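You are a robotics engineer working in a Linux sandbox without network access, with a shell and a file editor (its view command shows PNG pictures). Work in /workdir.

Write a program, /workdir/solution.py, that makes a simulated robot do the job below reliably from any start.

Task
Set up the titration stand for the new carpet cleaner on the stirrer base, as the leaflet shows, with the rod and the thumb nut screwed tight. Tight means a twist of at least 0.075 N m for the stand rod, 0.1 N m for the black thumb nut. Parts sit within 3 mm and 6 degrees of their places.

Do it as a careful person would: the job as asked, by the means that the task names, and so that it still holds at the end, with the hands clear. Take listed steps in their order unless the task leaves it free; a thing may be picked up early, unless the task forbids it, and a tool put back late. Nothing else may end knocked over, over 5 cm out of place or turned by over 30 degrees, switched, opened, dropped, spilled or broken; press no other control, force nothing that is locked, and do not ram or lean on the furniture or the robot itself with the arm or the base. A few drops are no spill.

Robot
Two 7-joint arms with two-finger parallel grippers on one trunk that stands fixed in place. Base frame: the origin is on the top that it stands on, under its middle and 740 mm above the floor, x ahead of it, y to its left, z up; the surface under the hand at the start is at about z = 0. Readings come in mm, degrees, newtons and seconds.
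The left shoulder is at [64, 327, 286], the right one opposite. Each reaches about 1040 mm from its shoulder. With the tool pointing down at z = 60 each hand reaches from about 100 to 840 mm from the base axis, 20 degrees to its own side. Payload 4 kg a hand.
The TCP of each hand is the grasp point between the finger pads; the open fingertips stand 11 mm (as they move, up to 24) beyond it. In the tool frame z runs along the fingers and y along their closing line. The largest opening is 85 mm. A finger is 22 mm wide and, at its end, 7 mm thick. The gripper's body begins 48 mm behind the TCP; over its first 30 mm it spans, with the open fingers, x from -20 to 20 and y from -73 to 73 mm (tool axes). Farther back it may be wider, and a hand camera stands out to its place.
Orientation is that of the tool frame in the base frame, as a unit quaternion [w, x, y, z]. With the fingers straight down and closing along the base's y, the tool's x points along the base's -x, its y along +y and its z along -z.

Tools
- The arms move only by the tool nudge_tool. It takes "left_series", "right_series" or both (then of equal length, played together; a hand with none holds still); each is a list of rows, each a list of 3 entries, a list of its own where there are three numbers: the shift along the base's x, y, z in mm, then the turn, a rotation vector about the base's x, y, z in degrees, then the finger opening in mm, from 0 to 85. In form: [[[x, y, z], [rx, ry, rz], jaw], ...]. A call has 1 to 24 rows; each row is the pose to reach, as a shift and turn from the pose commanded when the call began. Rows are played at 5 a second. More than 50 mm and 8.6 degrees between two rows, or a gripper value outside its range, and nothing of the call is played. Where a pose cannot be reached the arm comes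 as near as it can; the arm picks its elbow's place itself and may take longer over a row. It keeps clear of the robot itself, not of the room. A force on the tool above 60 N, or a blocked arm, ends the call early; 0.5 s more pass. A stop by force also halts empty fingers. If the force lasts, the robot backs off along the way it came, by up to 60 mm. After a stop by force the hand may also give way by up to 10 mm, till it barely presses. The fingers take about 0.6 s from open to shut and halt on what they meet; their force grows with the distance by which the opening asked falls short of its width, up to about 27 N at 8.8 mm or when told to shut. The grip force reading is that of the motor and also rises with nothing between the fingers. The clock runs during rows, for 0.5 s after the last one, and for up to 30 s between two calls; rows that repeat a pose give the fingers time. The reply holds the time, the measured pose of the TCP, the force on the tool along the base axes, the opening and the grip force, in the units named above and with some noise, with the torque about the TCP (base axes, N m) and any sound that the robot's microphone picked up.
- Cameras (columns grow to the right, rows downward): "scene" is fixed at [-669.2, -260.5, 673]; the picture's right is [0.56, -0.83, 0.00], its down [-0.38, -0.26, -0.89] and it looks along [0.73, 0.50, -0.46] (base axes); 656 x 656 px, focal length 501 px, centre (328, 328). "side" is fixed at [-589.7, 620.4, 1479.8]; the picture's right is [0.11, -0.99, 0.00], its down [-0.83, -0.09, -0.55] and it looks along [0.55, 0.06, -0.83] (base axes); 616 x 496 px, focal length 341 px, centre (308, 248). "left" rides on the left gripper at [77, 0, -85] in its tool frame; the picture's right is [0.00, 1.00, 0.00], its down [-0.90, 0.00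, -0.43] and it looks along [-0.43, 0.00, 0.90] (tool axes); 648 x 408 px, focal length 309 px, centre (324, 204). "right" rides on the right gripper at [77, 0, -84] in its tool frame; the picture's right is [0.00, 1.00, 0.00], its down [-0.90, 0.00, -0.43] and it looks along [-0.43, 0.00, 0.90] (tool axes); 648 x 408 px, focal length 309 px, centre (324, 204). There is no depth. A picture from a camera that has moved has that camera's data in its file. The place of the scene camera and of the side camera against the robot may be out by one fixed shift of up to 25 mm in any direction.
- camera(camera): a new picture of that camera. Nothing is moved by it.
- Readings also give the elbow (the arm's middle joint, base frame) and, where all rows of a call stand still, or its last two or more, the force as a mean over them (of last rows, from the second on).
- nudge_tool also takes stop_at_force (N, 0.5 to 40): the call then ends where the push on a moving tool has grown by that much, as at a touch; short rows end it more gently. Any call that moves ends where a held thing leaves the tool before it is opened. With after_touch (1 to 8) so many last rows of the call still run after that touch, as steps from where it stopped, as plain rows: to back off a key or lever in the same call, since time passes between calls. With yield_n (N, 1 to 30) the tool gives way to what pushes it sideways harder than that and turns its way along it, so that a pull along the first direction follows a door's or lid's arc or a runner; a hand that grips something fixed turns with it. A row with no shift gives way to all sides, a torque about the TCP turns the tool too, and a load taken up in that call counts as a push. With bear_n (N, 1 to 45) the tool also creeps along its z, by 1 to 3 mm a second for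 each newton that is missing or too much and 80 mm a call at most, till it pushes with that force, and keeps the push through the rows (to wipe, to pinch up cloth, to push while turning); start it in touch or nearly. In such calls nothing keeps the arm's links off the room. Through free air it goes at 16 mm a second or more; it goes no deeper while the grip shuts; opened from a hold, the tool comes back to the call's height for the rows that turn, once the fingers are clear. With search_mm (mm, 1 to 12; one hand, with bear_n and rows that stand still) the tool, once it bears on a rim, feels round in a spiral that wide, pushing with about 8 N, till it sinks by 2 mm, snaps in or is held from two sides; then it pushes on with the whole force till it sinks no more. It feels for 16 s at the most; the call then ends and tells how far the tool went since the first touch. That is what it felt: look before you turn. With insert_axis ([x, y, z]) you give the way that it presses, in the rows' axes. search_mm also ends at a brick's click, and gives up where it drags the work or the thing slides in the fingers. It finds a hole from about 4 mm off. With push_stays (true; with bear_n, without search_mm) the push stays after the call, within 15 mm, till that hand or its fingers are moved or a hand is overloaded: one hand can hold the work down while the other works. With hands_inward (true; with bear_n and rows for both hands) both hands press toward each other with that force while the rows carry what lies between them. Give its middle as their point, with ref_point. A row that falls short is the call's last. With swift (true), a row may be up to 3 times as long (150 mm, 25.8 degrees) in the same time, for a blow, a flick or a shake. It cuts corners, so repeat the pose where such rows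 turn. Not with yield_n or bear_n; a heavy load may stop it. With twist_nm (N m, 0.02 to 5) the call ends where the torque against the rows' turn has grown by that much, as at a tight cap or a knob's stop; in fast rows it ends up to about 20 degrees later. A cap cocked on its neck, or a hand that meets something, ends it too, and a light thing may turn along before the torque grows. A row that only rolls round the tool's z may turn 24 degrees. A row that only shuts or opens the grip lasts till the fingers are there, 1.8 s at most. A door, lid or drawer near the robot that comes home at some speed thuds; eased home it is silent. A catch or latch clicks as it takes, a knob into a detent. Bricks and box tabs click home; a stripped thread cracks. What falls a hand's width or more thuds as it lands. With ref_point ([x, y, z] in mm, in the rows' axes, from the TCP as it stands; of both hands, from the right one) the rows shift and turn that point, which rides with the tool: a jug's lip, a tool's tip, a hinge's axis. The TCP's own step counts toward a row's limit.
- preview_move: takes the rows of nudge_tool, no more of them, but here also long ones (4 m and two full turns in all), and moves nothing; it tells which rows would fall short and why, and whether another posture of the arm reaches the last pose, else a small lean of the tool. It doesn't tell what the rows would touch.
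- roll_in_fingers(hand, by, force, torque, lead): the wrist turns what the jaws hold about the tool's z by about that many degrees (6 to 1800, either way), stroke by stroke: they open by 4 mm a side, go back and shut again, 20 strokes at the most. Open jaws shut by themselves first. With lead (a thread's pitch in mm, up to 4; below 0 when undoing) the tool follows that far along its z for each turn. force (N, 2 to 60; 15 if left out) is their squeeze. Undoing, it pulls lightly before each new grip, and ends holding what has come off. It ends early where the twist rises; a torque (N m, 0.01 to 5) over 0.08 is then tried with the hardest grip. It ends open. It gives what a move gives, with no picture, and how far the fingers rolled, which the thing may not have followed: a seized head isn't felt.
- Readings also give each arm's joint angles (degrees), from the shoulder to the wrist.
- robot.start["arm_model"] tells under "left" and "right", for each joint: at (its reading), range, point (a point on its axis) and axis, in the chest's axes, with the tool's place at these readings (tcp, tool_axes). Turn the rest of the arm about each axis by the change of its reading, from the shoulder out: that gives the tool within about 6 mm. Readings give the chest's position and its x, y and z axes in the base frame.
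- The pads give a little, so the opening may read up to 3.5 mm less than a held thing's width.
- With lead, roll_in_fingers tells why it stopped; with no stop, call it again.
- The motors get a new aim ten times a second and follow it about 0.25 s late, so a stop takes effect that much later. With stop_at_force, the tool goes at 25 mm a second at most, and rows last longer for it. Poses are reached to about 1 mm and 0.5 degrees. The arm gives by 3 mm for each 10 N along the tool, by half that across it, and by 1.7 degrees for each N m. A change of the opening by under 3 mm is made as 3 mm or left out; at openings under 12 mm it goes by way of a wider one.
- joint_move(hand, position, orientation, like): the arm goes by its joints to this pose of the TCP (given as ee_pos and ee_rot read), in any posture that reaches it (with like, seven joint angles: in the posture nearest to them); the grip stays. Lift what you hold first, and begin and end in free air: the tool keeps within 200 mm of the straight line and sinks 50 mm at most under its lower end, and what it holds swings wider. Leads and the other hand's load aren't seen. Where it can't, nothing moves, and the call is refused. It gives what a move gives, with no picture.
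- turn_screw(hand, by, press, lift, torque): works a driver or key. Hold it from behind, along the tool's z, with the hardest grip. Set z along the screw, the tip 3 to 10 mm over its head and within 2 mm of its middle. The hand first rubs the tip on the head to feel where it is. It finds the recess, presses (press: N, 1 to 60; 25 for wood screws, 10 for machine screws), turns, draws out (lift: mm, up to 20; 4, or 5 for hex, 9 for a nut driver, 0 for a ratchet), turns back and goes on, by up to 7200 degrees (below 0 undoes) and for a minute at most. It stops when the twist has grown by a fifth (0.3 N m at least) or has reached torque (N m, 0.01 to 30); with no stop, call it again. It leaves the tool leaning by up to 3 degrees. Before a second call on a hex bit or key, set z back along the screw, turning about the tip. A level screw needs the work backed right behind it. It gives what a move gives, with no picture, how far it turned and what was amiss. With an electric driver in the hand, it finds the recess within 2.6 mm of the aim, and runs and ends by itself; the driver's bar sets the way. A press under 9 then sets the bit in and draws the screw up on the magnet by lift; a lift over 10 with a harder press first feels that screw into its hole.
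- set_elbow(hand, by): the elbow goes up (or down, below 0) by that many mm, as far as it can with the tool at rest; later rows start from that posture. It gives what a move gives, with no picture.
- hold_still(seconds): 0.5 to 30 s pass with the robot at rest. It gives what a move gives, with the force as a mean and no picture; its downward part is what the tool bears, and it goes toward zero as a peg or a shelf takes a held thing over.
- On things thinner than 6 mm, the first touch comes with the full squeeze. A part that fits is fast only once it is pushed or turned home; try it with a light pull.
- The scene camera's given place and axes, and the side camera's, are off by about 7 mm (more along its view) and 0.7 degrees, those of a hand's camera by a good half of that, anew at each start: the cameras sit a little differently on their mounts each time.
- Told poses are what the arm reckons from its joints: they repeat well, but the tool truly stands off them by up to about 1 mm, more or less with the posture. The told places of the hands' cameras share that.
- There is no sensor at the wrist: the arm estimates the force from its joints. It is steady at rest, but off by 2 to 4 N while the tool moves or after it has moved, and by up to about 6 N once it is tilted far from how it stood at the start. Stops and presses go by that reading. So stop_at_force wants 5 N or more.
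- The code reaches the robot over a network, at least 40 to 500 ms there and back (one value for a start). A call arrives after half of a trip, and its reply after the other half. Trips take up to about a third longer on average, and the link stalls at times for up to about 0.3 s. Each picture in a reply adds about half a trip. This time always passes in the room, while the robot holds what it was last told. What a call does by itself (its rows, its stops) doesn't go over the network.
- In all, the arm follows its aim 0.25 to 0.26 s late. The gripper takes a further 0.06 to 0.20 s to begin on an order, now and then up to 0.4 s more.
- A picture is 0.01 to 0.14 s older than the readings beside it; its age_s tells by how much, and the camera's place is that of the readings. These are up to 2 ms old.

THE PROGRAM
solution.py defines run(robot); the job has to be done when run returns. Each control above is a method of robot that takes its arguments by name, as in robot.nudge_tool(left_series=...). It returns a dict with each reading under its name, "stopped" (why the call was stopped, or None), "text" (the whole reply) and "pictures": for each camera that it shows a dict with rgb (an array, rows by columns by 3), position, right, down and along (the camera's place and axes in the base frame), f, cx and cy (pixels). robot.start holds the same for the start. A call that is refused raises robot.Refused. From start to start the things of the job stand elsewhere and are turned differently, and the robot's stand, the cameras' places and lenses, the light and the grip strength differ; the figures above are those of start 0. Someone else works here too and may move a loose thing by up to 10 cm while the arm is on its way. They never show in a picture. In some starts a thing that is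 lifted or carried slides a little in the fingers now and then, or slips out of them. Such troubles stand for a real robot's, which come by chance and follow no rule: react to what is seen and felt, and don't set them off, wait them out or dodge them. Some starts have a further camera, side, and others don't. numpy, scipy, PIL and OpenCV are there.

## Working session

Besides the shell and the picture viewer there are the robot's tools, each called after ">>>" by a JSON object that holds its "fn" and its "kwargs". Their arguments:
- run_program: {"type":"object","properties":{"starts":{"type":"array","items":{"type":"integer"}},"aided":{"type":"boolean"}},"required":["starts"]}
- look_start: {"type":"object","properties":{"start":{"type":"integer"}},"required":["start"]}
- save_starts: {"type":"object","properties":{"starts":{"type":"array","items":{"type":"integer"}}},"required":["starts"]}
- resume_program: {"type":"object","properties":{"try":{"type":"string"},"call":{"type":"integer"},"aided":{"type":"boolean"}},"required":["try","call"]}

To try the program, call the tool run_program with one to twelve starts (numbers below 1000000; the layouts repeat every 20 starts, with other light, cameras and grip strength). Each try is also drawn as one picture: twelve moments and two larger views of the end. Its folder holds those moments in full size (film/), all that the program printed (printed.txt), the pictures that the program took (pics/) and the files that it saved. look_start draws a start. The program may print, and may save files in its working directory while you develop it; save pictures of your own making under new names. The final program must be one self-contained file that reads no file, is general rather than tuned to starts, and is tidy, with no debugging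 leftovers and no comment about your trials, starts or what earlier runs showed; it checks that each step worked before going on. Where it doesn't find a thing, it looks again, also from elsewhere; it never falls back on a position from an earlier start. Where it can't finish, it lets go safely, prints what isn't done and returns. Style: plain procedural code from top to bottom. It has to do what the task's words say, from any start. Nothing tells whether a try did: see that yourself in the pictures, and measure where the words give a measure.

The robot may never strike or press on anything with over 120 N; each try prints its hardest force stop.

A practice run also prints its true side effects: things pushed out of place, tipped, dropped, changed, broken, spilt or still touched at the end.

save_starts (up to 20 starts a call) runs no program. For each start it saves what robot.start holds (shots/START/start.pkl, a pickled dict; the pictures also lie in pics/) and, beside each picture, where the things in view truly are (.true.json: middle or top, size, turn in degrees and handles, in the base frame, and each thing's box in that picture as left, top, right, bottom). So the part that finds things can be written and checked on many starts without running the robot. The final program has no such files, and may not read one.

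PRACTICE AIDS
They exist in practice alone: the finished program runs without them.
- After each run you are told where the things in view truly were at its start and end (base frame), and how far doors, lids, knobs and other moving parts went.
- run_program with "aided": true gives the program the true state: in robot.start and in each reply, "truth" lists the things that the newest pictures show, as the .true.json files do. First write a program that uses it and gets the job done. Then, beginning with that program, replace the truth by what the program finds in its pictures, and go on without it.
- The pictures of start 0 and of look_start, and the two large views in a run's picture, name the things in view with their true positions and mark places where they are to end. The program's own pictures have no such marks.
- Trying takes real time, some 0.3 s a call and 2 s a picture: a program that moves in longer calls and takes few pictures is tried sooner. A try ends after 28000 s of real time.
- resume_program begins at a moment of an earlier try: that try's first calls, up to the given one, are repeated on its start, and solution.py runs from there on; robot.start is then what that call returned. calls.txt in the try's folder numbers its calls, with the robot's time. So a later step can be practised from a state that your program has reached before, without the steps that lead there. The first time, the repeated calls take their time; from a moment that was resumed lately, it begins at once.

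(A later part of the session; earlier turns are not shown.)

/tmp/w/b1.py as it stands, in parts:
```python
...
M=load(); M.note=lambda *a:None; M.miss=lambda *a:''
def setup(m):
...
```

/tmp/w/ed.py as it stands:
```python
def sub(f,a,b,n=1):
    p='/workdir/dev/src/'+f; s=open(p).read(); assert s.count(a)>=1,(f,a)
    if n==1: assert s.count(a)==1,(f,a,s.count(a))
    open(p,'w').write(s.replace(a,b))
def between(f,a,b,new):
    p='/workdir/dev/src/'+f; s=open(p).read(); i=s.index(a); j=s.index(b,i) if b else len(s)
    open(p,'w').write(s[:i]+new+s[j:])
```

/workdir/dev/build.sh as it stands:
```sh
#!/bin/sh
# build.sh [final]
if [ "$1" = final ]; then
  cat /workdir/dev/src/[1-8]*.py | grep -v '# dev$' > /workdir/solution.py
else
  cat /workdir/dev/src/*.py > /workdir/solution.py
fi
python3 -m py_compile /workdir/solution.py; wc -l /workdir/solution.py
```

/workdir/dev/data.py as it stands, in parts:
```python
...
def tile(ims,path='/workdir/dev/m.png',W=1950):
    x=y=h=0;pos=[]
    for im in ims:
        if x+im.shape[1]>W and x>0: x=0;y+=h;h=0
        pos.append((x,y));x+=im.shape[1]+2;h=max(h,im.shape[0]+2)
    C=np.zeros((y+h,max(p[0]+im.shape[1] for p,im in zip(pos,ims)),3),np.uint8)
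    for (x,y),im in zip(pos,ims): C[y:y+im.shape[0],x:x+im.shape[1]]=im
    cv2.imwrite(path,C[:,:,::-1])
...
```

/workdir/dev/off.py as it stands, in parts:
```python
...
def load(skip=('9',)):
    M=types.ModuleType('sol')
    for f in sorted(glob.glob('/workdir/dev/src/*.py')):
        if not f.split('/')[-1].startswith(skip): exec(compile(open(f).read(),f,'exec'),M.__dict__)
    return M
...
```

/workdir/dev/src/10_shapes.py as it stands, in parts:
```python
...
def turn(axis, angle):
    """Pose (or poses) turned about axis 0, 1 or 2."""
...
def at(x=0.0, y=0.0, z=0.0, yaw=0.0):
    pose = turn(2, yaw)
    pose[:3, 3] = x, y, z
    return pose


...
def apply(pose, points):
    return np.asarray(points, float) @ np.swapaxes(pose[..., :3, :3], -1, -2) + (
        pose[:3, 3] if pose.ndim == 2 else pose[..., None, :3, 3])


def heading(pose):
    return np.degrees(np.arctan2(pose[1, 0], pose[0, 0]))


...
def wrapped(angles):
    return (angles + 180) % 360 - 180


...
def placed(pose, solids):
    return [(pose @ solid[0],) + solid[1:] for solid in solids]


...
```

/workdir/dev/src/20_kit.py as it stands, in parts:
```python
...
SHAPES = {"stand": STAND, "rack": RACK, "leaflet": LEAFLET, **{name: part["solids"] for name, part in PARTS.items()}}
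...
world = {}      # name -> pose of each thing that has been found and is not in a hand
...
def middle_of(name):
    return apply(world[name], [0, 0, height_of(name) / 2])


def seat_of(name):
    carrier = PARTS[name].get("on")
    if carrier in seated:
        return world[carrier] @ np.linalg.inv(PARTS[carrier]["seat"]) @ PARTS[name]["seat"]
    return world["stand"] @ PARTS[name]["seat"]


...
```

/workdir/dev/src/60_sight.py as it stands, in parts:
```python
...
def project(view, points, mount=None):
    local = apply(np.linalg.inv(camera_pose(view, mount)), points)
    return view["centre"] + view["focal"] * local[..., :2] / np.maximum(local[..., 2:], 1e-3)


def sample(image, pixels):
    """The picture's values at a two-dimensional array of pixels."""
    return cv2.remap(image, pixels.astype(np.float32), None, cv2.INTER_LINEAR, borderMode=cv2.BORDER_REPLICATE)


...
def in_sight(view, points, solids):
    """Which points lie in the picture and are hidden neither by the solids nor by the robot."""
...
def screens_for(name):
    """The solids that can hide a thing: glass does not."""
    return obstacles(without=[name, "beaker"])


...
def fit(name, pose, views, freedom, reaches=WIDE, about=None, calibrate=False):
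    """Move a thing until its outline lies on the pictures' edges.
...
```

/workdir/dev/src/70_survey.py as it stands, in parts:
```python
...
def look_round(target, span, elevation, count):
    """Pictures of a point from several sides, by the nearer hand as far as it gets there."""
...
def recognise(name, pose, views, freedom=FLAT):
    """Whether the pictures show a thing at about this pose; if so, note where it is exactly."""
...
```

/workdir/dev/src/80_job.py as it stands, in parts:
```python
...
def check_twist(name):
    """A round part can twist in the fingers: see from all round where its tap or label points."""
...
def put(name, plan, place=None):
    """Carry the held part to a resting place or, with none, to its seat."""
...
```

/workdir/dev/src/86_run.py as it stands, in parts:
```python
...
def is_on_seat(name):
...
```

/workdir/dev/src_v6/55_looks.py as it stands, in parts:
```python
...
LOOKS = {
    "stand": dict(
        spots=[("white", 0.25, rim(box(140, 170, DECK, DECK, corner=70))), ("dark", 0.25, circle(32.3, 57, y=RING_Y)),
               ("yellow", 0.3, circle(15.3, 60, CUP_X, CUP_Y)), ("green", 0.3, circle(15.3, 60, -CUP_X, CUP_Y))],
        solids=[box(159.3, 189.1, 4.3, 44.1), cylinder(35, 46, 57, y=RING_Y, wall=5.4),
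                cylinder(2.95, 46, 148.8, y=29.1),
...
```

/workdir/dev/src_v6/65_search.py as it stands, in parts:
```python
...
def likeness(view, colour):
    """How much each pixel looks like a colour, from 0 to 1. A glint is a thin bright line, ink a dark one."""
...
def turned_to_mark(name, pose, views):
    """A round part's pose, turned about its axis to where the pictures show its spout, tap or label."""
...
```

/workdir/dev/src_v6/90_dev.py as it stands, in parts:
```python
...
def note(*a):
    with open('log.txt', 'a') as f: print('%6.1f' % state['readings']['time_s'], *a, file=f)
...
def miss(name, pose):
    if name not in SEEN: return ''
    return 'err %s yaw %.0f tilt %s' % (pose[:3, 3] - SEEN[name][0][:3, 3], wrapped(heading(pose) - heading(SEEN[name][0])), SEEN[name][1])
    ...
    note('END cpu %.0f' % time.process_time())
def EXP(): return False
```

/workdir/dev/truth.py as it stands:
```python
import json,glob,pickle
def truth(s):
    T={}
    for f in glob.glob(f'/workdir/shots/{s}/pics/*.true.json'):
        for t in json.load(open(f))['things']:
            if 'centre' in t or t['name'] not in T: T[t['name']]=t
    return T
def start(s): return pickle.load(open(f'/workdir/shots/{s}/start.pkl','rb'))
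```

```bash
cd /workdir; cat /tmp/w/b1.py; cat > /tmp/w/vcol.py <<'EOF'
# collect groups of look_round views of the vials with truth
import pickle, glob, numpy as np
out=[]
for d in sorted(glob.glob('/workdir/runs/0[234]*_start*')):
    try: f=open(d+'/meta.pkl','rb')
    except: continue
    ms=[]
    while True:
        try: ms.append(pickle.load(f))
        except EOFError: break
    i=0
    while i<len(ms):
        m=ms[i]
        if m['tag'].startswith('confirm_seat:') and 'vial' in m['tag'] and i+4<len(ms) and all(x['caller']=='look_at' for x in ms[i+1:i+5]) and ms[i+1]['truth']:
            out.append(dict(run=d[-11:],name=m['tag'].split(':')[1],kind='seat',ms=ms[i+1:i+5]))
        if m['tag'].startswith('pick:') and 'vial' in m['tag'] and i>4 and all(x['caller']=='look_at' for x in ms[i-4:i]) and m['truth'] and m['world'][m['tag'].split(':')[1]][2,3]<3:
            out.append(dict(run=d[-11:],name=m['tag'].split(':')[1],kind='table',ms=ms[i-4:i],pose=m['world'][m['tag'].split(':')[1]]))
        i+=1
    print(d,len(out),flush=True)
pickle.dump(out,open('/tmp/w/vials.pkl','wb'))
EOF
time python3 /tmp/w/vcol.py | tail -3; df -h /tmp /workdir | tail -2
```

```text
import sys; sys.path.insert(0,'/workdir/dev')
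from off import *; from data import *
M=load(); M.note=lambda *a:None; M.miss=lambda *a:''
def setup(m):
    M.world.clear(); M.world.update(m['world']); M.seated[:]=m['seated']
    M.state.update(clutter=85)
    for h in M.HANDS: M.state[h]=dict(mount=m['cal'][h][0],shift=m['cal'][h][1],load=m['load'] if h==m['hand'] else None,jaw=m['opening'])
    from scipy.spatial.transform import Rotation
    x,y,z,w=Rotation.from_matrix(m['tool'][:3,:3]).as_quat()
    R={m['hand']+'_ee_pos':m['tool'][:3,3],m['hand']+'_ee_rot':[w,x,y,z],m['hand']+'_opening':m['opening']}
    for h in M.HANDS: R[h+'_joint angles']=m['joints'][h]
    M.state['readings']=R
    v=M.view_of(m['hand'],m['pic'])
    return v
def bar_views():
    for run in ['025_start2','025_start5','025_start16','025_start19']:
        for m in metas(run):
            if m['tag'].startswith('look_into') or m['caller']=='look_into_beaker':
                yield run,m
if __name__=='__main__':
    ims=[];cnt={}
    for run,m in bar_views():
        cnt[run]=cnt.get(run,0)+1
        if cnt[run] not in (1,2,5,9,12): continue
        v=setup(m); c=M.project(v,M.seat_of('stir bar')[:3,3]); x,y=int(c[0]),int(c[1])
        im=m['pic']['rgb'][max(0,y-60):y+60,x-60:x+60]
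        ims.append(lab(cv2.resize(im,None,fx=3,fy=3,interpolation=cv2.INTER_CUBIC),'%s %d h%.0f'%(run,cnt[run],M.camera_pose(v)[2,3])))
    print(cnt); tile(ims,W=1850)
/workdir/runs/041_start86 183
/workdir/runs/041_start88 187
/workdir/runs/041_start90 192
/dev/vda        252G   21G   61G  25% /
/dev/vda        252G   21G   61G  25% /
real	0m6.619s
user	0m1.510s
sys	0m3.509s
```

```bash
cd /workdir; sh dev/build.sh; cat dev/off.py; cat > /tmp/w/vu.py <<'EOF'
from b1 import *
import pickle,sys
np.set_printoptions(precision=1,suppress=True,linewidth=200)
D=pickle.load(open('/tmp/w/vials.pkl','rb'))
TN={'yellow vial':'yellow cleaner vial','green vial':'green cleaner vial'}
def truth(g):
    for m in g['ms'][::-1]:
        for t in m['truth'] or []:
            if t['name']==TN[g['name']]: return M.at(t['centre'][0],t['centre'][1],t['foot_top_z'][0],t['yaw'])
def prep(g):
    vs=[setup(m) for m in g['ms']]
    if len({v['hand'] for v in vs})>1: pass
    return vs
if __name__=='__main__':
  ims=[]
  for g in D:
    if g['name']==sys.argv[1]+' vial' and g['kind']==sys.argv[2] and g['run'].startswith('041') and g['run'][-2:] in sys.argv[3:]:
        vs=prep(g); T=truth(g); name=g['name']
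        pose=M.fit(name,M.world[name],vs,(1,1,0,0,0,0) if g['kind']=='seat' else M.FLAT)[0]
        P=M.at(*pose[:3,3],M.heading(T))
        a=np.radians(np.arange(-200,20,0.75)); z=np.arange(50,8,-0.2)
        A,Z=np.meshgrid(a,z); pts=M.apply(P,np.stack([12.5*np.cos(A),12.5*np.sin(A),Z],-1))
        for v,m in zip(vs,g['ms']):
            im=M.sample(m['pic']['rgb'].astype(np.float32),M.project(v,pts))
            s=M.in_sight(v,pts.reshape(-1,3),M.screens_for(name)+M.placed(P,M.SHAPES[name])).reshape(A.shape)
            im[~s]*=0.3
            ims.append(lab(im.astype(np.uint8),g['run']))
  tile(ims,W=1200)
EOF
cd /tmp/w; python3 vu.py yellow seat 80 90 74
```

```text
1895 /workdir/solution.py
# offline helpers: load the sources into one namespace
import sys,glob,types,json,pickle,numpy as np
sys.path.insert(0,'/workdir/dev')
from truth import truth,start
np.set_printoptions(precision=2,suppress=True,linewidth=170)
def load(skip=('9',)):
    M=types.ModuleType('sol')
    for f in sorted(glob.glob('/workdir/dev/src/*.py')):
        if not f.split('/')[-1].startswith(skip): exec(compile(open(f).read(),f,'exec'),M.__dict__)
    return M
NAMES={'titration beaker':'beaker','large stir bar':'stir bar','long red spacer':'long red spacer','short black spacer':'short black spacer','electrode head':'electrode head','plug-head pH electrode':'pH electrode','temperature probe':'temperature probe','short burette':'burette','burette arm':'burette arm','burette funnel':'funnel','green cleaner vial':'green vial','yellow cleaner vial':'yellow vial','stand rod':'stand rod','black thumb nut':'thumb nut','leaflet':'leaflet','titration stirrer base':'stand'}
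def pose_of(M,t):
    n=NAMES[t['name']]; T=M.at(t['centre'][0],t['centre'][1],t['foot_top_z'][0],t['yaw'])
    return T@M.at(y={'stand':6.5,'burette':-4.5,'leaflet':-96.5}.get(n,0))
def true_world(M,things):
    W={NAMES[t['name']]:pose_of(M,t) for t in things if t['name'] in NAMES and 'centre' in t}
    if 'stand' in W: W['rack']=W['stand']@M.at(250,40)
    return W
```

View /workdir/dev/m.png

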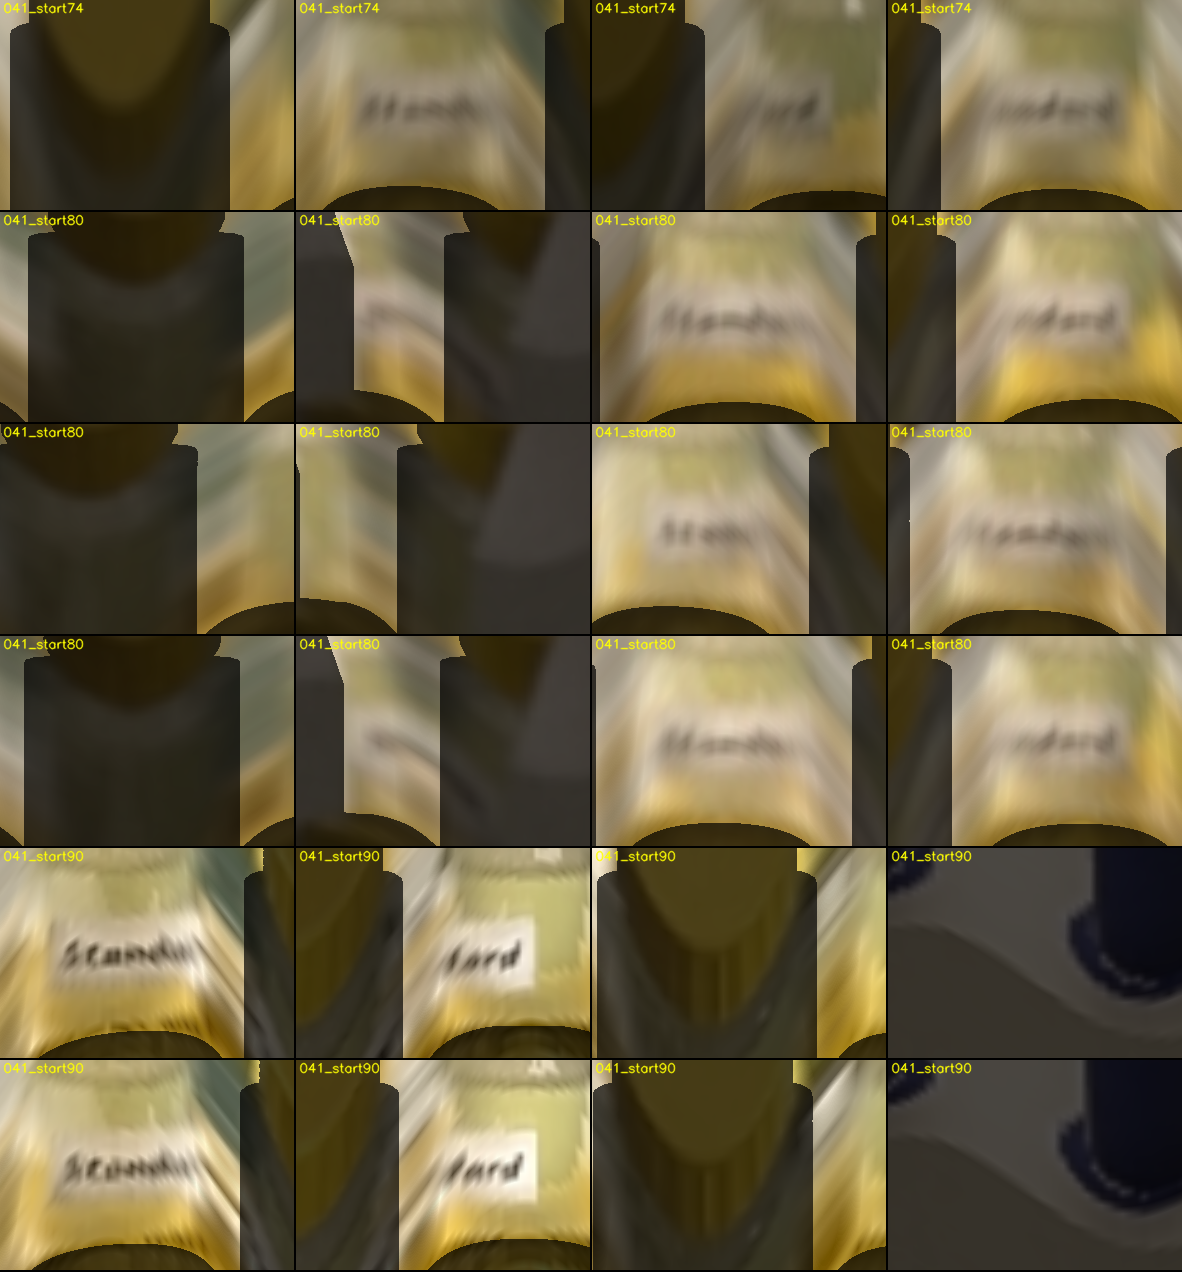

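```bash
cd /tmp/w; cat > ve.py <<'EOF'
from vu import *
import multiprocessing as mp
from b1 import M
np_=np
def scores(name, poses, views, marks=None, power=1):
    turns, score = M.turn(2, np.arange(0.0, 360, 1.25)), 0
    for colour, weight, mark in marks or M.LOOKS[name]["mark"]:
        ring, index = np.unique(M.apply(turns, mark).round(2).reshape(-1, 3), axis=0, return_inverse=True)
        tot, W = 0, 0
        for pose, view in zip(poses, views):
            solids = M.screens_for(name) + M.placed(pose, [solid for solid in M.SHAPES[name] if solid[2]])
            points, onward = M.apply(pose, ring), M.apply(pose @ M.turn(2, 5.0), ring)
            w = M.in_sight(view, points, solids) * ((M.project(view, onward) - M.project(view, points)) ** 2).sum(-1)**power
            if w.any(): tot = tot + w * M.sample(M.likeness(view, colour), M.project(view, points[None]))[0]
            W = W + w
        shown = tot/(W+0.1)
        score = score + weight * shown[index.reshape(len(turns), -1)].mean(1)
    return M.heading(poses[0]@turns[score.argmax()])
def one(k):
    g=D[k]; vs=prep(g); T=truth(g); name=g['name']
    if T is None: return None
    pose=M.fit(name,g.get('pose',M.world[name]),vs,(1,1,0,0,0,0) if g['kind']=='seat' else M.FLAT)[0]
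    per=[M.fit(name,pose,[v],(1,1,0,0,0,0),M.NARROW)[0] for v in vs]
    per2=[M.fit(name,pose,[v],(1,1,1,0,0,0),M.NARROW)[0] for v in vs]
    r=[scores(name,[pose]*4,vs),scores(name,per,vs),scores(name,per2,vs),scores(name,per,vs,power=2)]
    return name,g['kind'],g['run'],M.wrapped(np.array(r)-M.heading(T))
if __name__=='__main__':
    with mp.Pool(mp.cpu_count()) as p: R=[r for r in p.map(one,range(len(D))) if r]
    for n in TN:
        for k in ('table','seat'):
            E=np.array([r[3] for r in R if r[:2]==(n,k)])
            ok=np.abs(E)<10
            print(n,k,len(E),'out',(~ok).sum(0),'mean',[round(E[ok[:,i],i].mean(),1) for i in range(E.shape[1])],'sd',[round(E[ok[:,i],i].std(),2) for i in range(E.shape[1])],'>3',(np.abs(E)>3).sum(0))
    for r in R:
        if np.abs(r[3]).max()>3.5: print(r)
EOF
nproc; time python3 ve.py
```

```text
2
yellow vial table 44 out [0 0 0 0] mean [np.float64(0.2), np.float64(0.1), np.float64(0.1), np.float64(0.1)] sd [np.float64(1.46), np.float64(1.13), np.float64(1.17), np.float64(1.08)] >3 [1 0 0 0]
yellow vial seat 54 out [3 3 3 2] mean [np.float64(-0.8), np.float64(-0.9), np.float64(-0.9), np.float64(-0.8)] sd [np.float64(1.7), np.float64(1.72), np.float64(1.73), np.float64(1.65)] >3 [ 9 10 10  8]
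green vial table 50 out [0 0 0 0] mean [np.float64(-0.2), np.float64(0.0), np.float64(0.0), np.float64(0.1)] sd [np.float64(1.2), np.float64(1.07), np.float64(1.13), np.float64(1.01)] >3 [0 0 1 0]
green vial seat 44 out [0 1 1 1] mean [np.float64(-0.8), np.float64(-0.9), np.float64(-0.9), np.float64(-1.0)] sd [np.float64(1.27), np.float64(1.15), np.float64(1.21), np.float64(1.2)] >3 [2 2 2 3]
('yellow vial', 'seat', '028_start22', array([-4.9, -4.9, -4.9, -4.9]))
('yellow vial', 'seat', '028_start25', array([-4. , -4. , -4. , -2.7]))
('yellow vial', 'seat', '028_start30', array([-28.1, -28.1, -28.1, -28.1]))
('yellow vial', 'seat', '028_start32', array([11.2, 11.2, 11.2, 11.2]))
('green vial', 'seat', '031_start38', array([-1.2, 16.3, 16.3, -1.2]))
('green vial', 'seat', '031_start42', array([-4.3, -4.3, -4.3, -4.3]))
('green vial', 'table', '031_start59', array([-2.5, -2.5, -3.8, -2.5]))
('yellow vial', 'table', '041_start80', array([3.8, 1.2, 1.2, 1.2]))
('yellow vial', 'seat', '041_start80', array([-31.8, -28. , -28. ,   3.2]))
('green vial', 'seat', '041_start88', array([-0.5, -0.5, -1.7, 18.3]))
('yellow vial', 'seat', '041_start90', array([-4.7, -3.4, -3.4, -3.4]))
real	3m18.530s
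user	6m14.503s
sys	0m12.187s
```

```bash
cd /tmp/w; cat > vc.py <<'EOF'
from vu import *
import multiprocessing as mp
from b1 import M
ZS=np.arange(18,39,1.0)
def one(k):
    g=D[k]; vs=prep(g); T=truth(g); name=g['name']
    if T is None: return None
    pose=M.fit(name,g.get('pose',M.world[name]),vs,(1,1,0,0,0,0) if g['kind']=='seat' else M.FLAT)[0]
    per=[M.fit(name,pose,[v],(1,1,0,0,0,0),M.NARROW)[0] for v in vs]
    a=np.radians(np.arange(0,360,1.25)); A,Z=np.meshgrid(a,ZS); ring=np.stack([12.5*np.cos(A),12.5*np.sin(A),Z],-1)
    out=dict(name=name,kind=g['kind'],run=g['run'])
    for key,poses in (('all',[pose]*4),('per',per)):
        L=[]
        for p,v in zip(poses,vs):
            P=M.at(*p[:3,3],M.heading(T)); pts=M.apply(P,ring); on=M.apply(P@M.turn(2,5.0),ring)
            solids = M.screens_for(name) + M.placed(P, M.SHAPES[name])
            s=M.in_sight(v,pts.reshape(-1,3),solids).reshape(A.shape)
            px=M.project(v,pts)
            L.append(dict(w=s*((M.project(v,on)-px)**2).sum(-1),rgb=M.sample(v['image'],px),**{c:M.sample(M.likeness(v,c),px) for c in ('plain','ink','white')}))
        out[key]=L
    return out
if __name__=='__main__':
    with mp.Pool(2) as p: R=[r for r in p.map(one,range(len(D))) if r]
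    pickle.dump(R,open('/tmp/w/vcache.pkl','wb'))
EOF
time python3 vc.py
cat > vm.py <<'EOF'
import pickle,numpy as np,cv2
R=pickle.load(open('/tmp/w/vcache.pkl','rb'))
rows=[]
for n in ('yellow vial','green vial'):
  for k in ('table','seat'):
    G=[r for r in R if (r['name'],r['kind'])==(n,k)]
    W=sum(v['w']**2 for r in G for v in r['per'])+1e-6
    rgb=sum(v['w'][...,None]**2*v['rgb'] for r in G for v in r['per'])/W[...,None]
    ims=[rgb]+[np.repeat((sum(v['w']**2*v[c] for r in G for v in r['per'])/W*255)[...,None],3,-1) for c in ('plain','ink')]
    rows.append(np.hstack([cv2.resize(i[::-1,140:].astype(np.uint8),None,fx=3,fy=10,interpolation=cv2.INTER_CUBIC) for i in ims]))
cv2.imwrite('/workdir/dev/m.png',np.vstack(rows)[...,::-1])
EOF
python3 vm.py
```

```text
real	1m54.795s
user	3m31.668s
sys	0m13.572s
```

View /workdir/dev/m.png

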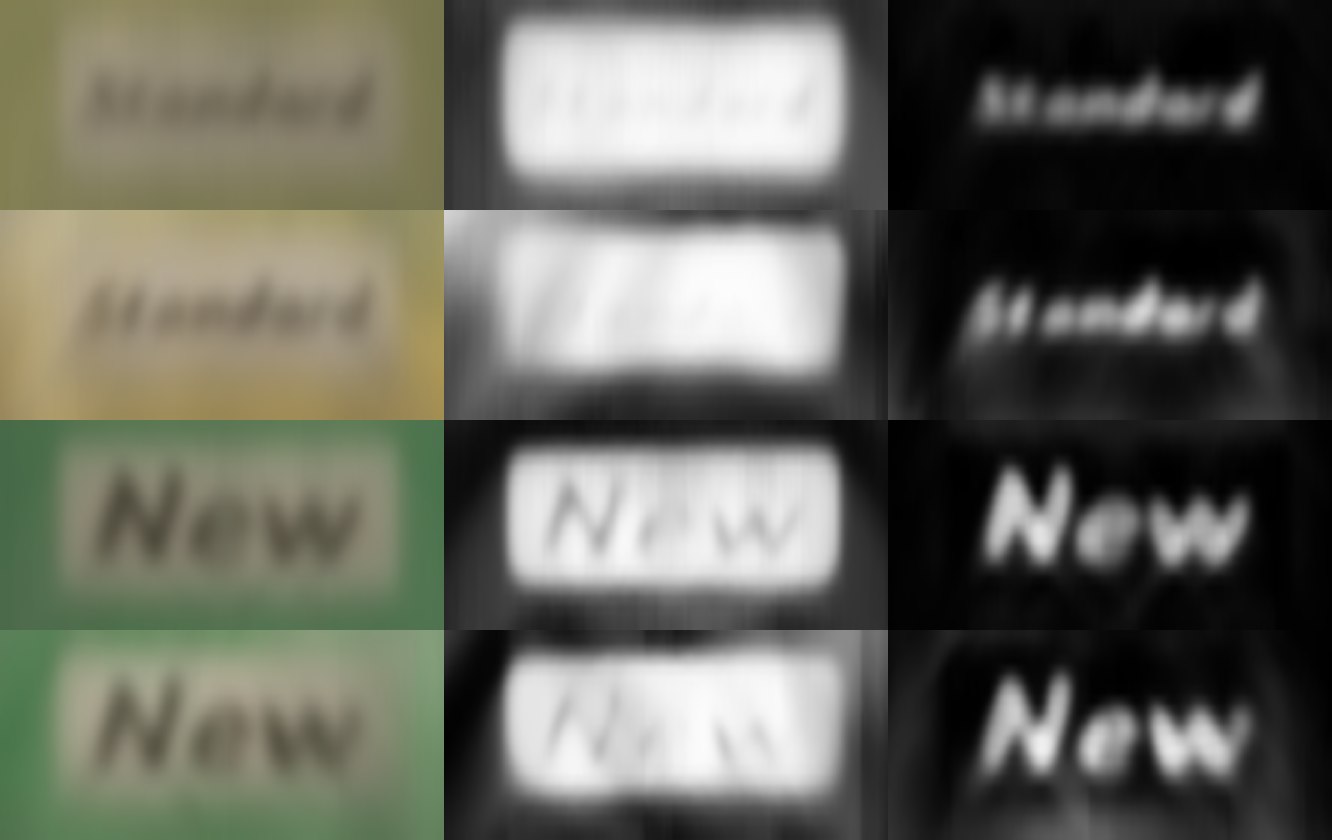

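```bash
cd /tmp/w; cat > vt.py <<'EOF'
import pickle,numpy as np,sys
R=pickle.load(open('/tmp/w/vcache.pkl','rb'))
ZS=np.arange(18,39,1.0); A=np.arange(0,360,1.25)
FL={'yellow vial':(-147.8,-31.5),'green vial':(-144.5,-36.2)}
def shown(r,key,c,power):
    return sum(v['w']**power*v[c] for v in r[key])/(sum(v['w']**power for v in r[key])+0.1)
def est(r,marks,key,power,lim=180):
    S={c:shown(r,key,c,power) for c in {m[0] for m in marks}}; sc=0
    for c,w,a,b,zs in marks:
        prof=np.mean([ (S[c][int(z-18)]+S[c][int(np.ceil(z-18))])/2 for z in zs],0)
        ang=np.arange(a,b+1,2.5)
        sc=sc+w*np.interp((A[:,None]+ang)%360,A,prof,period=360).mean(1)
    e=(A+180)%360-180
    return e[np.where(np.abs(e)<=lim,sc,-9).argmax()]
T=(26.5,28,29.5); TALL=(25,27,29,31,33)
def base(f,l,wp=1,wi=1,we=0,ww=0,d=9,pe=67.5):
    m=[('plain',wp,-157.5,-22.5,T),('ink',wi,f,l,T),('ink',-1,f-d,f-1.5,T),('ink',1,f+1.5,f+d,T),('ink',1,l-d,l-1.5,T),('ink',-1,l+1.5,l+d,T)]
    if we: m+=[('plain',we,-90-pe+1.5,-90-pe+9,TALL),('plain',-we,-90-pe-9,-90-pe-1.5,TALL),('plain',we,-90+pe-9,-90+pe-1.5,TALL),('plain',-we,-90+pe+1.5,-90+pe+9,TALL)]
    if ww: m+=[('ink',-ww,f-9,l+9,(23,33.5))]
    return m
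def ev(label,fn,key='all',power=1):
    s=label.ljust(34)
    for n in FL:
        for k in ('table','seat'):
            E=np.array([est(r,fn(*FL[n]),key,power) for r in R if (r['name'],r['kind'])==(n,k)]); ok=np.abs(E)<8
            s+=' | out %d m %4.1f sd %.2f >3:%2d'%((~ok).sum(),E[ok].mean(),E[ok].std(),(np.abs(E)>3).sum())
    print(s)
if __name__=='__main__':
  for key in ('all','per'):
    for power in (1,2):
        for kw in (dict(),dict(wi=3),dict(wi=3,wp=3),dict(we=0.5),dict(we=1),dict(we=0.5,wi=3,wp=2),dict(we=1,wi=4,wp=2),dict(we=0.5,wi=3,wp=2,d=14)):
            ev('%s %d %s'%(key,power,''.join('%s%s '%i for i in kw.items())),lambda f,l:base(f,l,**kw),key,power)
EOF
python3 vt.py
```

```text
all 1                              | out 0 m  0.1 sd 1.42 >3: 1 | out 2 m -0.7 sd 1.33 >3: 4 | out 0 m -0.1 sd 1.32 >3: 0 | out 0 m -0.9 sd 1.21 >3: 1
all 1 wi3                          | out 0 m  0.2 sd 1.46 >3: 1 | out 2 m -0.6 sd 1.35 >3: 5 | out 0 m -0.1 sd 1.27 >3: 0 | out 0 m -0.8 sd 1.19 >3: 1
all 1 wi3 wp3                      | out 0 m  0.2 sd 1.40 >3: 1 | out 1 m -0.7 sd 1.32 >3: 4 | out 0 m -0.1 sd 1.25 >3: 0 | out 0 m -0.8 sd 1.11 >3: 1
all 1 we0.5                        | out 0 m  0.1 sd 1.03 >3: 0 | out 1 m -0.7 sd 1.23 >3: 3 | out 1 m  0.1 sd 0.98 >3: 1 | out 0 m -1.0 sd 1.33 >3: 1
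all 1 we1                          | out 0 m -0.0 sd 1.24 >3: 0 | out 1 m -0.7 sd 1.15 >3: 2 | out 2 m  0.1 sd 0.92 >3: 2 | out 0 m -1.0 sd 1.42 >3: 1
all 1 we0.5 wi3 wp2                | out 0 m  0.1 sd 1.14 >3: 0 | out 1 m -0.7 sd 1.23 >3: 3 | out 1 m  0.1 sd 0.96 >3: 1 | out 0 m -0.9 sd 1.29 >3: 1
all 1 we1 wi4 wp2                  | out 0 m  0.0 sd 1.21 >3: 0 | out 1 m -0.6 sd 1.15 >3: 2 | out 2 m  0.1 sd 0.88 >3: 2 | out 0 m -0.9 sd 1.35 >3: 1
all 1 we0.5 wi3 wp2 d14            | out 0 m  0.6 sd 1.29 >3: 0 | out 1 m -0.1 sd 1.23 >3: 2 | out 2 m -0.1 sd 1.09 >3: 2 | out 0 m -1.2 sd 1.48 >3: 2
all 2                              | out 0 m  0.1 sd 1.34 >3: 1 | out 2 m -0.7 sd 1.21 >3: 4 | out 0 m  0.0 sd 1.29 >3: 0 | out 0 m -0.9 sd 1.32 >3: 2
all 2 wi3                          | out 0 m  0.2 sd 1.39 >3: 1 | out 2 m -0.6 sd 1.24 >3: 4 | out 0 m  0.1 sd 1.20 >3: 0 | out 0 m -0.8 sd 1.28 >3: 2
all 2 wi3 wp3                      | out 0 m  0.2 sd 1.37 >3: 1 | out 1 m -0.8 sd 1.22 >3: 4 | out 0 m  0.0 sd 1.15 >3: 0 | out 0 m -0.9 sd 1.24 >3: 2
all 2 we0.5                        | out 0 m  0.1 sd 1.06 >3: 0 | out 1 m -0.6 sd 1.10 >3: 2 | out 1 m  0.1 sd 0.99 >3: 1 | out 0 m -1.0 sd 1.41 >3: 3
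all 2 we1                          | out 0 m -0.0 sd 1.24 >3: 0 | out 1 m -0.5 sd 1.12 >3: 2 | out 1 m  0.1 sd 0.91 >3: 1 | out 0 m -1.1 sd 1.58 >3: 4
all 2 we0.5 wi3 wp2                | out 0 m  0.1 sd 1.11 >3: 0 | out 1 m -0.6 sd 1.08 >3: 2 | out 1 m  0.1 sd 0.97 >3: 1 | out 0 m -0.9 sd 1.39 >3: 3
all 2 we1 wi4 wp2                  | out 0 m -0.0 sd 1.18 >3: 0 | out 1 m -0.5 sd 1.12 >3: 2 | out 2 m  0.1 sd 0.88 >3: 2 | out 0 m -0.9 sd 1.44 >3: 3
all 2 we0.5 wi3 wp2 d14            | out 0 m  0.8 sd 1.14 >3: 0 | out 1 m  0.0 sd 1.23 >3: 2 | out 2 m  0.1 sd 1.03 >3: 2 | out 0 m -1.6 sd 1.53 >3: 5
per 1                              | out 0 m  0.0 sd 1.03 >3: 0 | out 2 m -0.6 sd 1.35 >3: 3 | out 0 m  0.1 sd 1.07 >3: 0 | out 1 m -0.8 sd 1.00 >3: 2
per 1 wi3                          | out 0 m  0.1 sd 1.11 >3: 0 | out 1 m -0.5 sd 1.46 >3: 3 | out 0 m  0.1 sd 1.01 >3: 0 | out 0 m -0.8 sd 0.96 >3: 1
per 1 wi3 wp3                      | out 0 m  0.0 sd 1.10 >3: 0 | out 1 m -0.6 sd 1.34 >3: 3 | out 0 m  0.1 sd 0.95 >3: 0 | out 0 m -0.8 sd 0.96 >3: 1
per 1 we0.5                        | out 0 m  0.1 sd 0.92 >3: 0 | out 1 m -0.7 sd 1.10 >3: 2 | out 1 m  0.1 sd 0.76 >3: 1 | out 0 m -0.9 sd 1.17 >3: 1
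per 1 we1                          | out 0 m -0.1 sd 1.08 >3: 0 | out 1 m -0.7 sd 1.13 >3: 3 | out 2 m  0.1 sd 0.82 >3: 2 | out 0 m -0.8 sd 1.31 >3: 2
per 1 we0.5 wi3 wp2                | out 0 m  0.1 sd 0.90 >3: 0 | out 1 m -0.7 sd 1.05 >3: 2 | out 1 m  0.0 sd 0.74 >3: 1 | out 0 m -0.8 sd 1.07 >3: 1
per 1 we1 wi4 wp2                  | out 0 m  0.1 sd 1.03 >3: 0 | out 1 m -0.7 sd 1.07 >3: 2 | out 2 m  0.1 sd 0.84 >3: 2 | out 0 m -0.7 sd 1.17 >3: 1
per 1 we0.5 wi3 wp2 d14            | out 0 m  0.6 sd 0.98 >3: 0 | out 1 m -0.2 sd 1.20 >3: 2 | out 2 m -0.1 sd 0.82 >3: 2 | out 0 m -1.2 sd 1.21 >3: 1
per 2                              | out 0 m  0.1 sd 0.94 >3: 0 | out 1 m -0.6 sd 1.20 >3: 2 | out 0 m  0.1 sd 1.03 >3: 0 | out 1 m -1.0 sd 1.17 >3: 3
per 2 wi3                          | out 0 m  0.1 sd 0.97 >3: 0 | out 1 m -0.6 sd 1.23 >3: 2 | out 0 m  0.1 sd 0.98 >3: 0 | out 0 m -0.9 sd 1.15 >3: 2
per 2 wi3 wp3                      | out 0 m  0.1 sd 0.93 >3: 0 | out 1 m -0.7 sd 1.25 >3: 3 | out 0 m  0.1 sd 0.91 >3: 0 | out 1 m -0.9 sd 1.16 >3: 3
per 2 we0.5                        | out 0 m  0.1 sd 0.75 >3: 0 | out 1 m -0.6 sd 1.02 >3: 2 | out 1 m  0.1 sd 0.77 >3: 1 | out 0 m -1.0 sd 1.37 >3: 4
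per 2 we1                          | out 0 m -0.1 sd 0.98 >3: 0 | out 1 m -0.6 sd 0.99 >3: 2 | out 1 m  0.1 sd 0.81 >3: 1 | out 0 m -1.0 sd 1.42 >3: 4
per 2 we0.5 wi3 wp2                | out 0 m  0.1 sd 0.76 >3: 0 | out 1 m -0.6 sd 1.02 >3: 2 | out 1 m  0.1 sd 0.73 >3: 1 | out 0 m -0.9 sd 1.34 >3: 3
per 2 we1 wi4 wp2                  | out 0 m  0.1 sd 0.92 >3: 0 | out 1 m -0.6 sd 1.02 >3: 2 | out 2 m  0.1 sd 0.82 >3: 2 | out 0 m -0.9 sd 1.28 >3: 3
per 2 we0.5 wi3 wp2 d14            | out 0 m  0.7 sd 1.01 >3: 0 | out 1 m  0.1 sd 1.12 >3: 2 | out 2 m -0.1 sd 0.80 >3: 2 | out 0 m -1.6 sd 1.35 >3: 5
```

```bash
cd /workdir; grep -n "def check_twist" -A10 dev/src/80_job.py; grep -n "stretches = " -A4 dev/src/55_looks.py; for f in dev/src/[1-8]*.py; do echo "$f: head[$(head -3 $f | cut -c1-20 | tr '\n' '|')] tail[$(tail -3 $f | cut -c1-20| tr '\n' '|')]"; done; cat /tmp/w/ed.py
```

```text
154:def check_twist(name):
155-    """A round part can twist in the fingers: see from all round where its tap or label points."""
156-    views = look_round(middle_of(name), 240, 58, 4)
157-    if views and recognise(name, world[name], views, (1, 1, 0, 0, 0, 0)):
158-        world[name] = turned_to_mark(name, world[name], views)
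159-        recognise(name, world[name], views, (1, 1, 0, 0, 0, 8))
160-    note("  twist", name, len(views), "%.1f" % heading(np.linalg.inv(seat_of(name)) @ world[name]), miss(name, world[name]))  # dev
161-
162-
163-def put(name, plan, place=None):
164-    """Carry the held part to a resting place or, with none, to its seat."""
47:    stretches = [("plain", 1, -157.5, -22.5), ("ink", 1, first, last),
48-                 ("ink", -1, first - 9, first - 1.5), ("ink", 1, first + 1.5, first + 9),
49-                 ("ink", 1, last - 9, last - 1.5), ("ink", -1, last + 1.5, last + 9)]
50-    return dict(spots=[(colour, 1, circle(7, 66)), (colour, -0.5, circle(17, 66))], fallen=(90, colour, 55, 64),
51-                mark=[(kind, weight, np.vstack([arc(12.5, z, start, end) for z in (26.5, 28, 29.5)]))
dev/src/10_shapes.py: head["""Set up the titrat||Lengths are in mm, a|] tail[    return np.vstack|||]
dev/src/20_kit.py: head[# ------------------||ROD_Y, RING_Y, BURET|] tail[    """Of the poses |    yaw = heading(np|    return pose @ tu|]
dev/src/30_body.py: head[# ------------------||SHOULDER = {"left": |] tail[    return solids|||]
dev/src/40_move.py: head[# ------------------||CLUTTER = 85.0      |] tail[    slide(hand, clos|||]
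dev/src/50_plan.py: head[||# ------------------|] tail[                if p|                    |    return None|]
dev/src/55_looks.py: head[||# ------------------|] tail[FLAT = (8, 8, 0, 0, |WIDE, NARROW = (9, 6|SURE = 0.3|]
dev/src/60_sight.py: head[||# ------------------|] tail[            arm["mou|    state["res"] = m|    return pose_for(|]
dev/src/65_search.py: head[||# ------------------|] tail[                if s|                    |    return best > SU|]
dev/src/70_survey.py: head[||# ------------------|] tail[            world[na|    head = "electrod|    return head in s|]
dev/src/80_job.py: head[||# ------------------|] tail[            slide(ha|        except Troub|            print(f"|]
dev/src/82_screw.py: head[||# ------------------|] tail[    if "torque asked|        raise Troubl|    world[name] = se|]
dev/src/84_bar.py: head[||# ------------------|] tail[                reco|                retu|    lose("stir bar",|]
dev/src/86_run.py: head[||# ------------------|] tail[        to_do.append|    report()  # dev|    print("Not done:|]
def sub(f,a,b,n=1):
    p='/workdir/dev/src/'+f; s=open(p).read(); assert s.count(a)>=1,(f,a)
    if n==1: assert s.count(a)==1,(f,a,s.count(a))
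    open(p,'w').write(s.replace(a,b))
def between(f,a,b,new):
    p='/workdir/dev/src/'+f; s=open(p).read(); i=s.index(a); j=s.index(b,i) if b else len(s)
    open(p,'w').write(s[:i]+new+s[j:])
```

```bash
cd /workdir; cp -r dev/src dev/src_v7; cd /tmp/w; python3 - <<'EOF'
from ed import *
import glob
between('80_job.py','def check_twist','\n\ndef put(','''def check_twist(name):
    """A round part can twist in the fingers: see from all round where its tap or label points; in doubt, look again."""
    views = []
    for span, elevation in ((240, 58), (200, 48)):
        views += look_round(middle_of(name), span, elevation, 4)
        if views and recognise(name, world[name], views, (1, 1, 0, 0, 0, 0)):
            world[name] = turned_to_mark(name, world[name], views)
            recognise(name, world[name], views, (1, 1, 0, 0, 0, 8))
        note("  twist", name, len(views), "%.1f" % heading(np.linalg.inv(seat_of(name)) @ world[name]), miss(name, world[name]))  # dev
        if is_on_seat(name) and not EXP():  # dev
            break  # dev
        continue  # dev
        if is_on_seat(name):
            break
''')
sub('55_looks.py','''stretches = [("plain", 1, -157.5, -22.5), ("ink", 1, first, last),''','''stretches = [("plain", 3, -157.5, -22.5), ("ink", 3, first, last),''')
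for i,f in enumerate(sorted(glob.glob('/workdir/dev/src/[1-8]*.py'))):
    s=open(f).read().strip('\n')+'\n'
    open(f,'w').write(('\n\n' if i else '')+s)
EOF
cd /workdir; sed -i 's/^def EXP(): return False/def EXP(): return True/' dev/src/90_dev.py; sh dev/build.sh; cat dev/resume.py | head -40; grep -n "SEAT yellow\|plan yellow\|twist\|plan burette " runs/041_start80/log.txt
```

```text
1902 /workdir/solution.py
# resume.py RUN T [N]: dev build that goes on from the picture nearest to time T (hands empty), for N parts
import sys,os,pickle,base64,re
sys.path.insert(0,'/tmp/w')
from b1 import *
run,t=sys.argv[1],float(sys.argv[2]); n=int(sys.argv[3]) if len(sys.argv)>3 else 99
m=min(metas(run),key=lambda m:abs(m['t']-t)); assert m['load'] is None
blob=base64.b64encode(pickle.dumps(dict(world={k:v.tolist() for k,v in m['world'].items()},seated=m['seated'],cal={h:[x.tolist() for x in c] for h,c in m['cal'].items()}))).decode()
os.system('sh /workdir/dev/build.sh')
open('/workdir/solution.py','a').write('''

import base64
_S = pickle.loads(base64.b64decode(%r))
_install, _count = install, [0]
def survey():
    world.update({k: np.array(v) for k, v in _S['world'].items()}); seated[:] = _S['seated']; state['clutter'] = CLUTTER
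    for h in HANDS:
        state[h].update(mount=np.array(_S['cal'][h][0]), shift=np.array(_S['cal'][h][1]), jaw=max(0.0, min(85.0, opening_of(h))))
        state[h]['aim'] = measured(h)
def install(name):
    if name in _S['seated'] or _count[0] >= %d: return
    _count[0] += 1
    _install(name)
''' % (blob,n))
calls=[l.split() for l in open('/workdir/runs/%s/calls.txt'%run)]
c=min([c for c in calls if c[3]=='camera'],key=lambda c:abs(float(c[1])-m['t']))
print('t',m['t'],m['tag'],m['seated'],'call',c)
34: 450.1   screwed stand rod 0.3 14 the twist at the wrist rose to the torque asked for 42.0 [0.09, 0.18, 0.18]
178:1047.9 plan burette left tilt 0.0 cost 0.9 (0, 146) 30 [0. 0.]
195:1134.2   twist burette 4 -1.4 err [-0.2 -0.3  0. ] yaw -2 tilt 0
196:1134.2 plan burette arm left tilt 6.0 cost 2.0 (0, 6) 48 [0. 0.]
220:1441.3   screwed thumb nut 0.5 14 the twist at the wrist rose to the torque asked for 101.0 [0.14, 0.17, 0.21]
234:1517.0 plan yellow vial left tilt 12.0 cost 2.9 (0, 48) 43 [0. 0.]
243:1566.4 SEAT yellow vial err [ -0.6  -0.2 -64. ] yaw 3 tilt 0
247:1603.5   twist yellow vial 4 -35.0 err [-0.5 -0.6  0. ] yaw -32 tilt 0
248:1603.5 plan yellow vial right tilt 12.0 cost 3.0 (0, 48) 43 [0. 0.]
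257:1638.5 SEAT yellow vial err [ -0.8   0.1 -63. ] yaw -32 tilt 0
261:1671.4   twist yellow vial 4 32.5 err [-0.6 -0.4  0. ] yaw 1 tilt 0
262:1671.4 plan yellow vial right tilt 12.0 cost 3.0 (0, 48) 43 [0. 0.]
271:1708.1 SEAT yellow vial err [ -0.5  -0.7 -63. ] yaw 0 tilt 0
275:1739.2   twist yellow vial 4 2.5 err [-0.3  0.3  0. ] yaw 3 tilt 0
290:1856.0   twist green vial 4 0.0 err [-1.1  0.4  0. ] yaw -1 tilt 0
```

```bash
cd /workdir; python3 dev/resume.py 041_start80 1495.6
```

```text
1902 /workdir/solution.py
t 1495.6 look_from: ['stand rod', 'long red spacer', 'beaker', 'stir bar', 'electrode head', 'temperature probe', 'pH electrode', 'short black spacer', 'burette', 'burette arm', 'thumb nut', 'funnel'] call ['670', '1495.8', 's', 'camera']
```

>>> {"fn": "resume_program", "kwargs": {"try": "041_start80", "call": 670, "aided": true}}

```text
start 80: the program ran to its end; ended at 1815 s after 145 calls; force stops 0; side effects: none; picture: runs/042_start80/film.png
truly, at the start (base frame, mm): titration beaker middle [290.0, 344.0, 41.0], turned 122.0 degrees; large stir bar middle [371.0, 148.0, 4.0], turned 110.0 degrees; long red spacer middle [371.0, 445.0, 41.0], turned 64.0 degrees; short black spacer middle [314.0, 195.0, 25.0], turned 165.0 degrees; electrode head middle [516.0, 259.0, 10.0], turned -11.0 degrees; plug-head pH electrode middle [42.0, -177.0, 77.0], turned -135.0 degrees; temperature probe middle [7.0, -212.0, 78.0], turned -135.0 degrees; short burette middle [116.0, -109.0, 140.0], turned -135.0 degrees; burette arm middle [420.0, 77.0, 6.0], turned -88.0 degrees; burette funnel middle [78.0, -141.0, 98.0], turned -135.0 degrees; green cleaner vial middle [601.0, 325.0, 33.0], turned 134.0 degrees; yellow cleaner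 vial middle [572.0, 178.0, 33.0], turned -90.0 degrees; stand rod middle [149.0, -71.0, 98.0], turned -135.0 degrees; black thumb nut middle [44.0, -81.0, 10.0], turned 110.0 degrees; leaflet middle [576.0, -6.0, 133.0], turned -135.0 degrees; titration stirrer base middle [222.0, 68.0, 75.0], turned -135.0 degrees
truly, at the end (base frame, mm): titration beaker middle [212.0, 78.0, 86.0], turned -136.0 degrees; large stir bar middle [212.0, 79.0, 53.0], turned 45.0 degrees; long red spacer middle [276.0, 14.0, 86.0], turned 169.0 degrees; short black spacer middle [276.0, 14.0, 171.0], turned 166.0 degrees; electrode head middle [240.0, 51.0, 136.0], turned -135.0 degrees; plug-head pH electrode middle [217.0, 95.0, 129.0], turned -150.0 degrees; temperature probe middle [195.0, 75.0, 130.0], turned -134.0 degrees; short burette middle [229.0, 63.0, 192.0], turned -136.0 degrees; burette arm middle [251.0, 40.0, 201.0], turned -135.0 degrees; burette funnel middle [226.0, 66.0, 278.0], turned -90.0 degrees; green cleaner vial middle [223.0, 150.0, 78.0], turned -135.0 degrees; yellow cleaner vial middle [141.0, 67.0, 78.0], turned -136.0 degrees; stand rod middle [276.0, 14.0, 137.0], turned -83.0 degrees; black thumb nut middle [276.0, 14.0, 217.0], turned 79.0 degrees
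truly, parts that move: light switch rocker turns from -7 (shut) to 7 (open) degrees: 7 at the start, 7 to 7 on the way, 7 at the end
The titration stand is set up.
```

```bash
cd /workdir; cat runs/042_start80/log.txt | grep -v recognise; python3 dev/resume.py 041_start90 1456
```

```text
1519.5     find yellow vial  0.76 0.84 err [-0.7  0.1  0. ] yaw 1 tilt 0
1519.5 plan yellow vial left tilt 12.0 cost 2.9 (0, 48) 43 [0. 0.]
1543.1     hold yellow vial 0.74 op 24.8 [ 0.   0.7 -0. ] err [-0.   0.3  0. ] yaw 1 tilt 0
1546.5     hold yellow vial 0.59 op 24.8 [-0.   0.7  0.2] err [-1.   0.8  0.7] yaw 1 tilt 0
1554.8     hold yellow vial 0.65 op 24.8 [ 0.  -0.8 -0.9] err [ 0.3 -0.2 -0.5] yaw 1 tilt 0
1554.8     stand 0.84 [0.5 0.1] -0.09
1565.8     down -0.8 lag [0.  0.1] [ 0.1 -0. ] [1.0, 0.0, 5.6] None
1569.6 SEAT yellow vial err [ -0.5  -0.2 -63. ] yaw 1 tilt 0
1606.5   twist yellow vial 4 0.0 err [-0.8 -0.4  0. ] yaw 1 tilt 0
1664.3   twist yellow vial 8 0.0 err [-0.8 -0.5  0. ] yaw 1 tilt 0
1695.3     find green vial  0.76 0.86 err [-1.   0.8  0. ] yaw 1 tilt 0
1695.3 plan green vial left tilt 12.0 cost 3.3 (0, 48) 43 [0. 0.]
1717.1     hold green vial 0.65 op 24.8 [-0.   1.2  0. ] err [-0.7  0.5 -0. ] yaw 1 tilt 0
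1720.4     hold green vial 0.45 op 24.8 [ 0.   0.  -0.1] err [-0.4  0.7  0.4] yaw 1 tilt 0
1728.2     hold green vial 0.63 op 24.8 [ 0.  -1.4  0.4] err [-0.6 -0.5  0. ] yaw 0 tilt 0
1728.2     stand 0.81 [-0.1 -0.7] -0.22
1739.5     down 0.1 lag [-0.3  0.4] [ 0.2 -0.1] [1.2, 0.4, 2.2] stopped in row 14 (left hand): the force
1742.1 SEAT green vial err [  0.1  -0.2 -63. ] yaw 0 tilt 0
1773.2   twist green vial 4 -0.0 err [-0.1 -0.3  0. ] yaw 0 tilt 0
1807.5   twist green vial 8 -0.0 err [-0.2 -0.3  0. ] yaw 0 tilt 0
1814.7 END cpu 11
1902 /workdir/solution.py
t 1450.6 confirm_seat:funnel ['stand rod', 'long red spacer', 'beaker', 'stir bar', 'electrode head', 'temperature probe', 'pH electrode', 'short black spacer', 'burette', 'burette arm', 'thumb nut'] call ['599', '1450.9', 's', 'camera']
```

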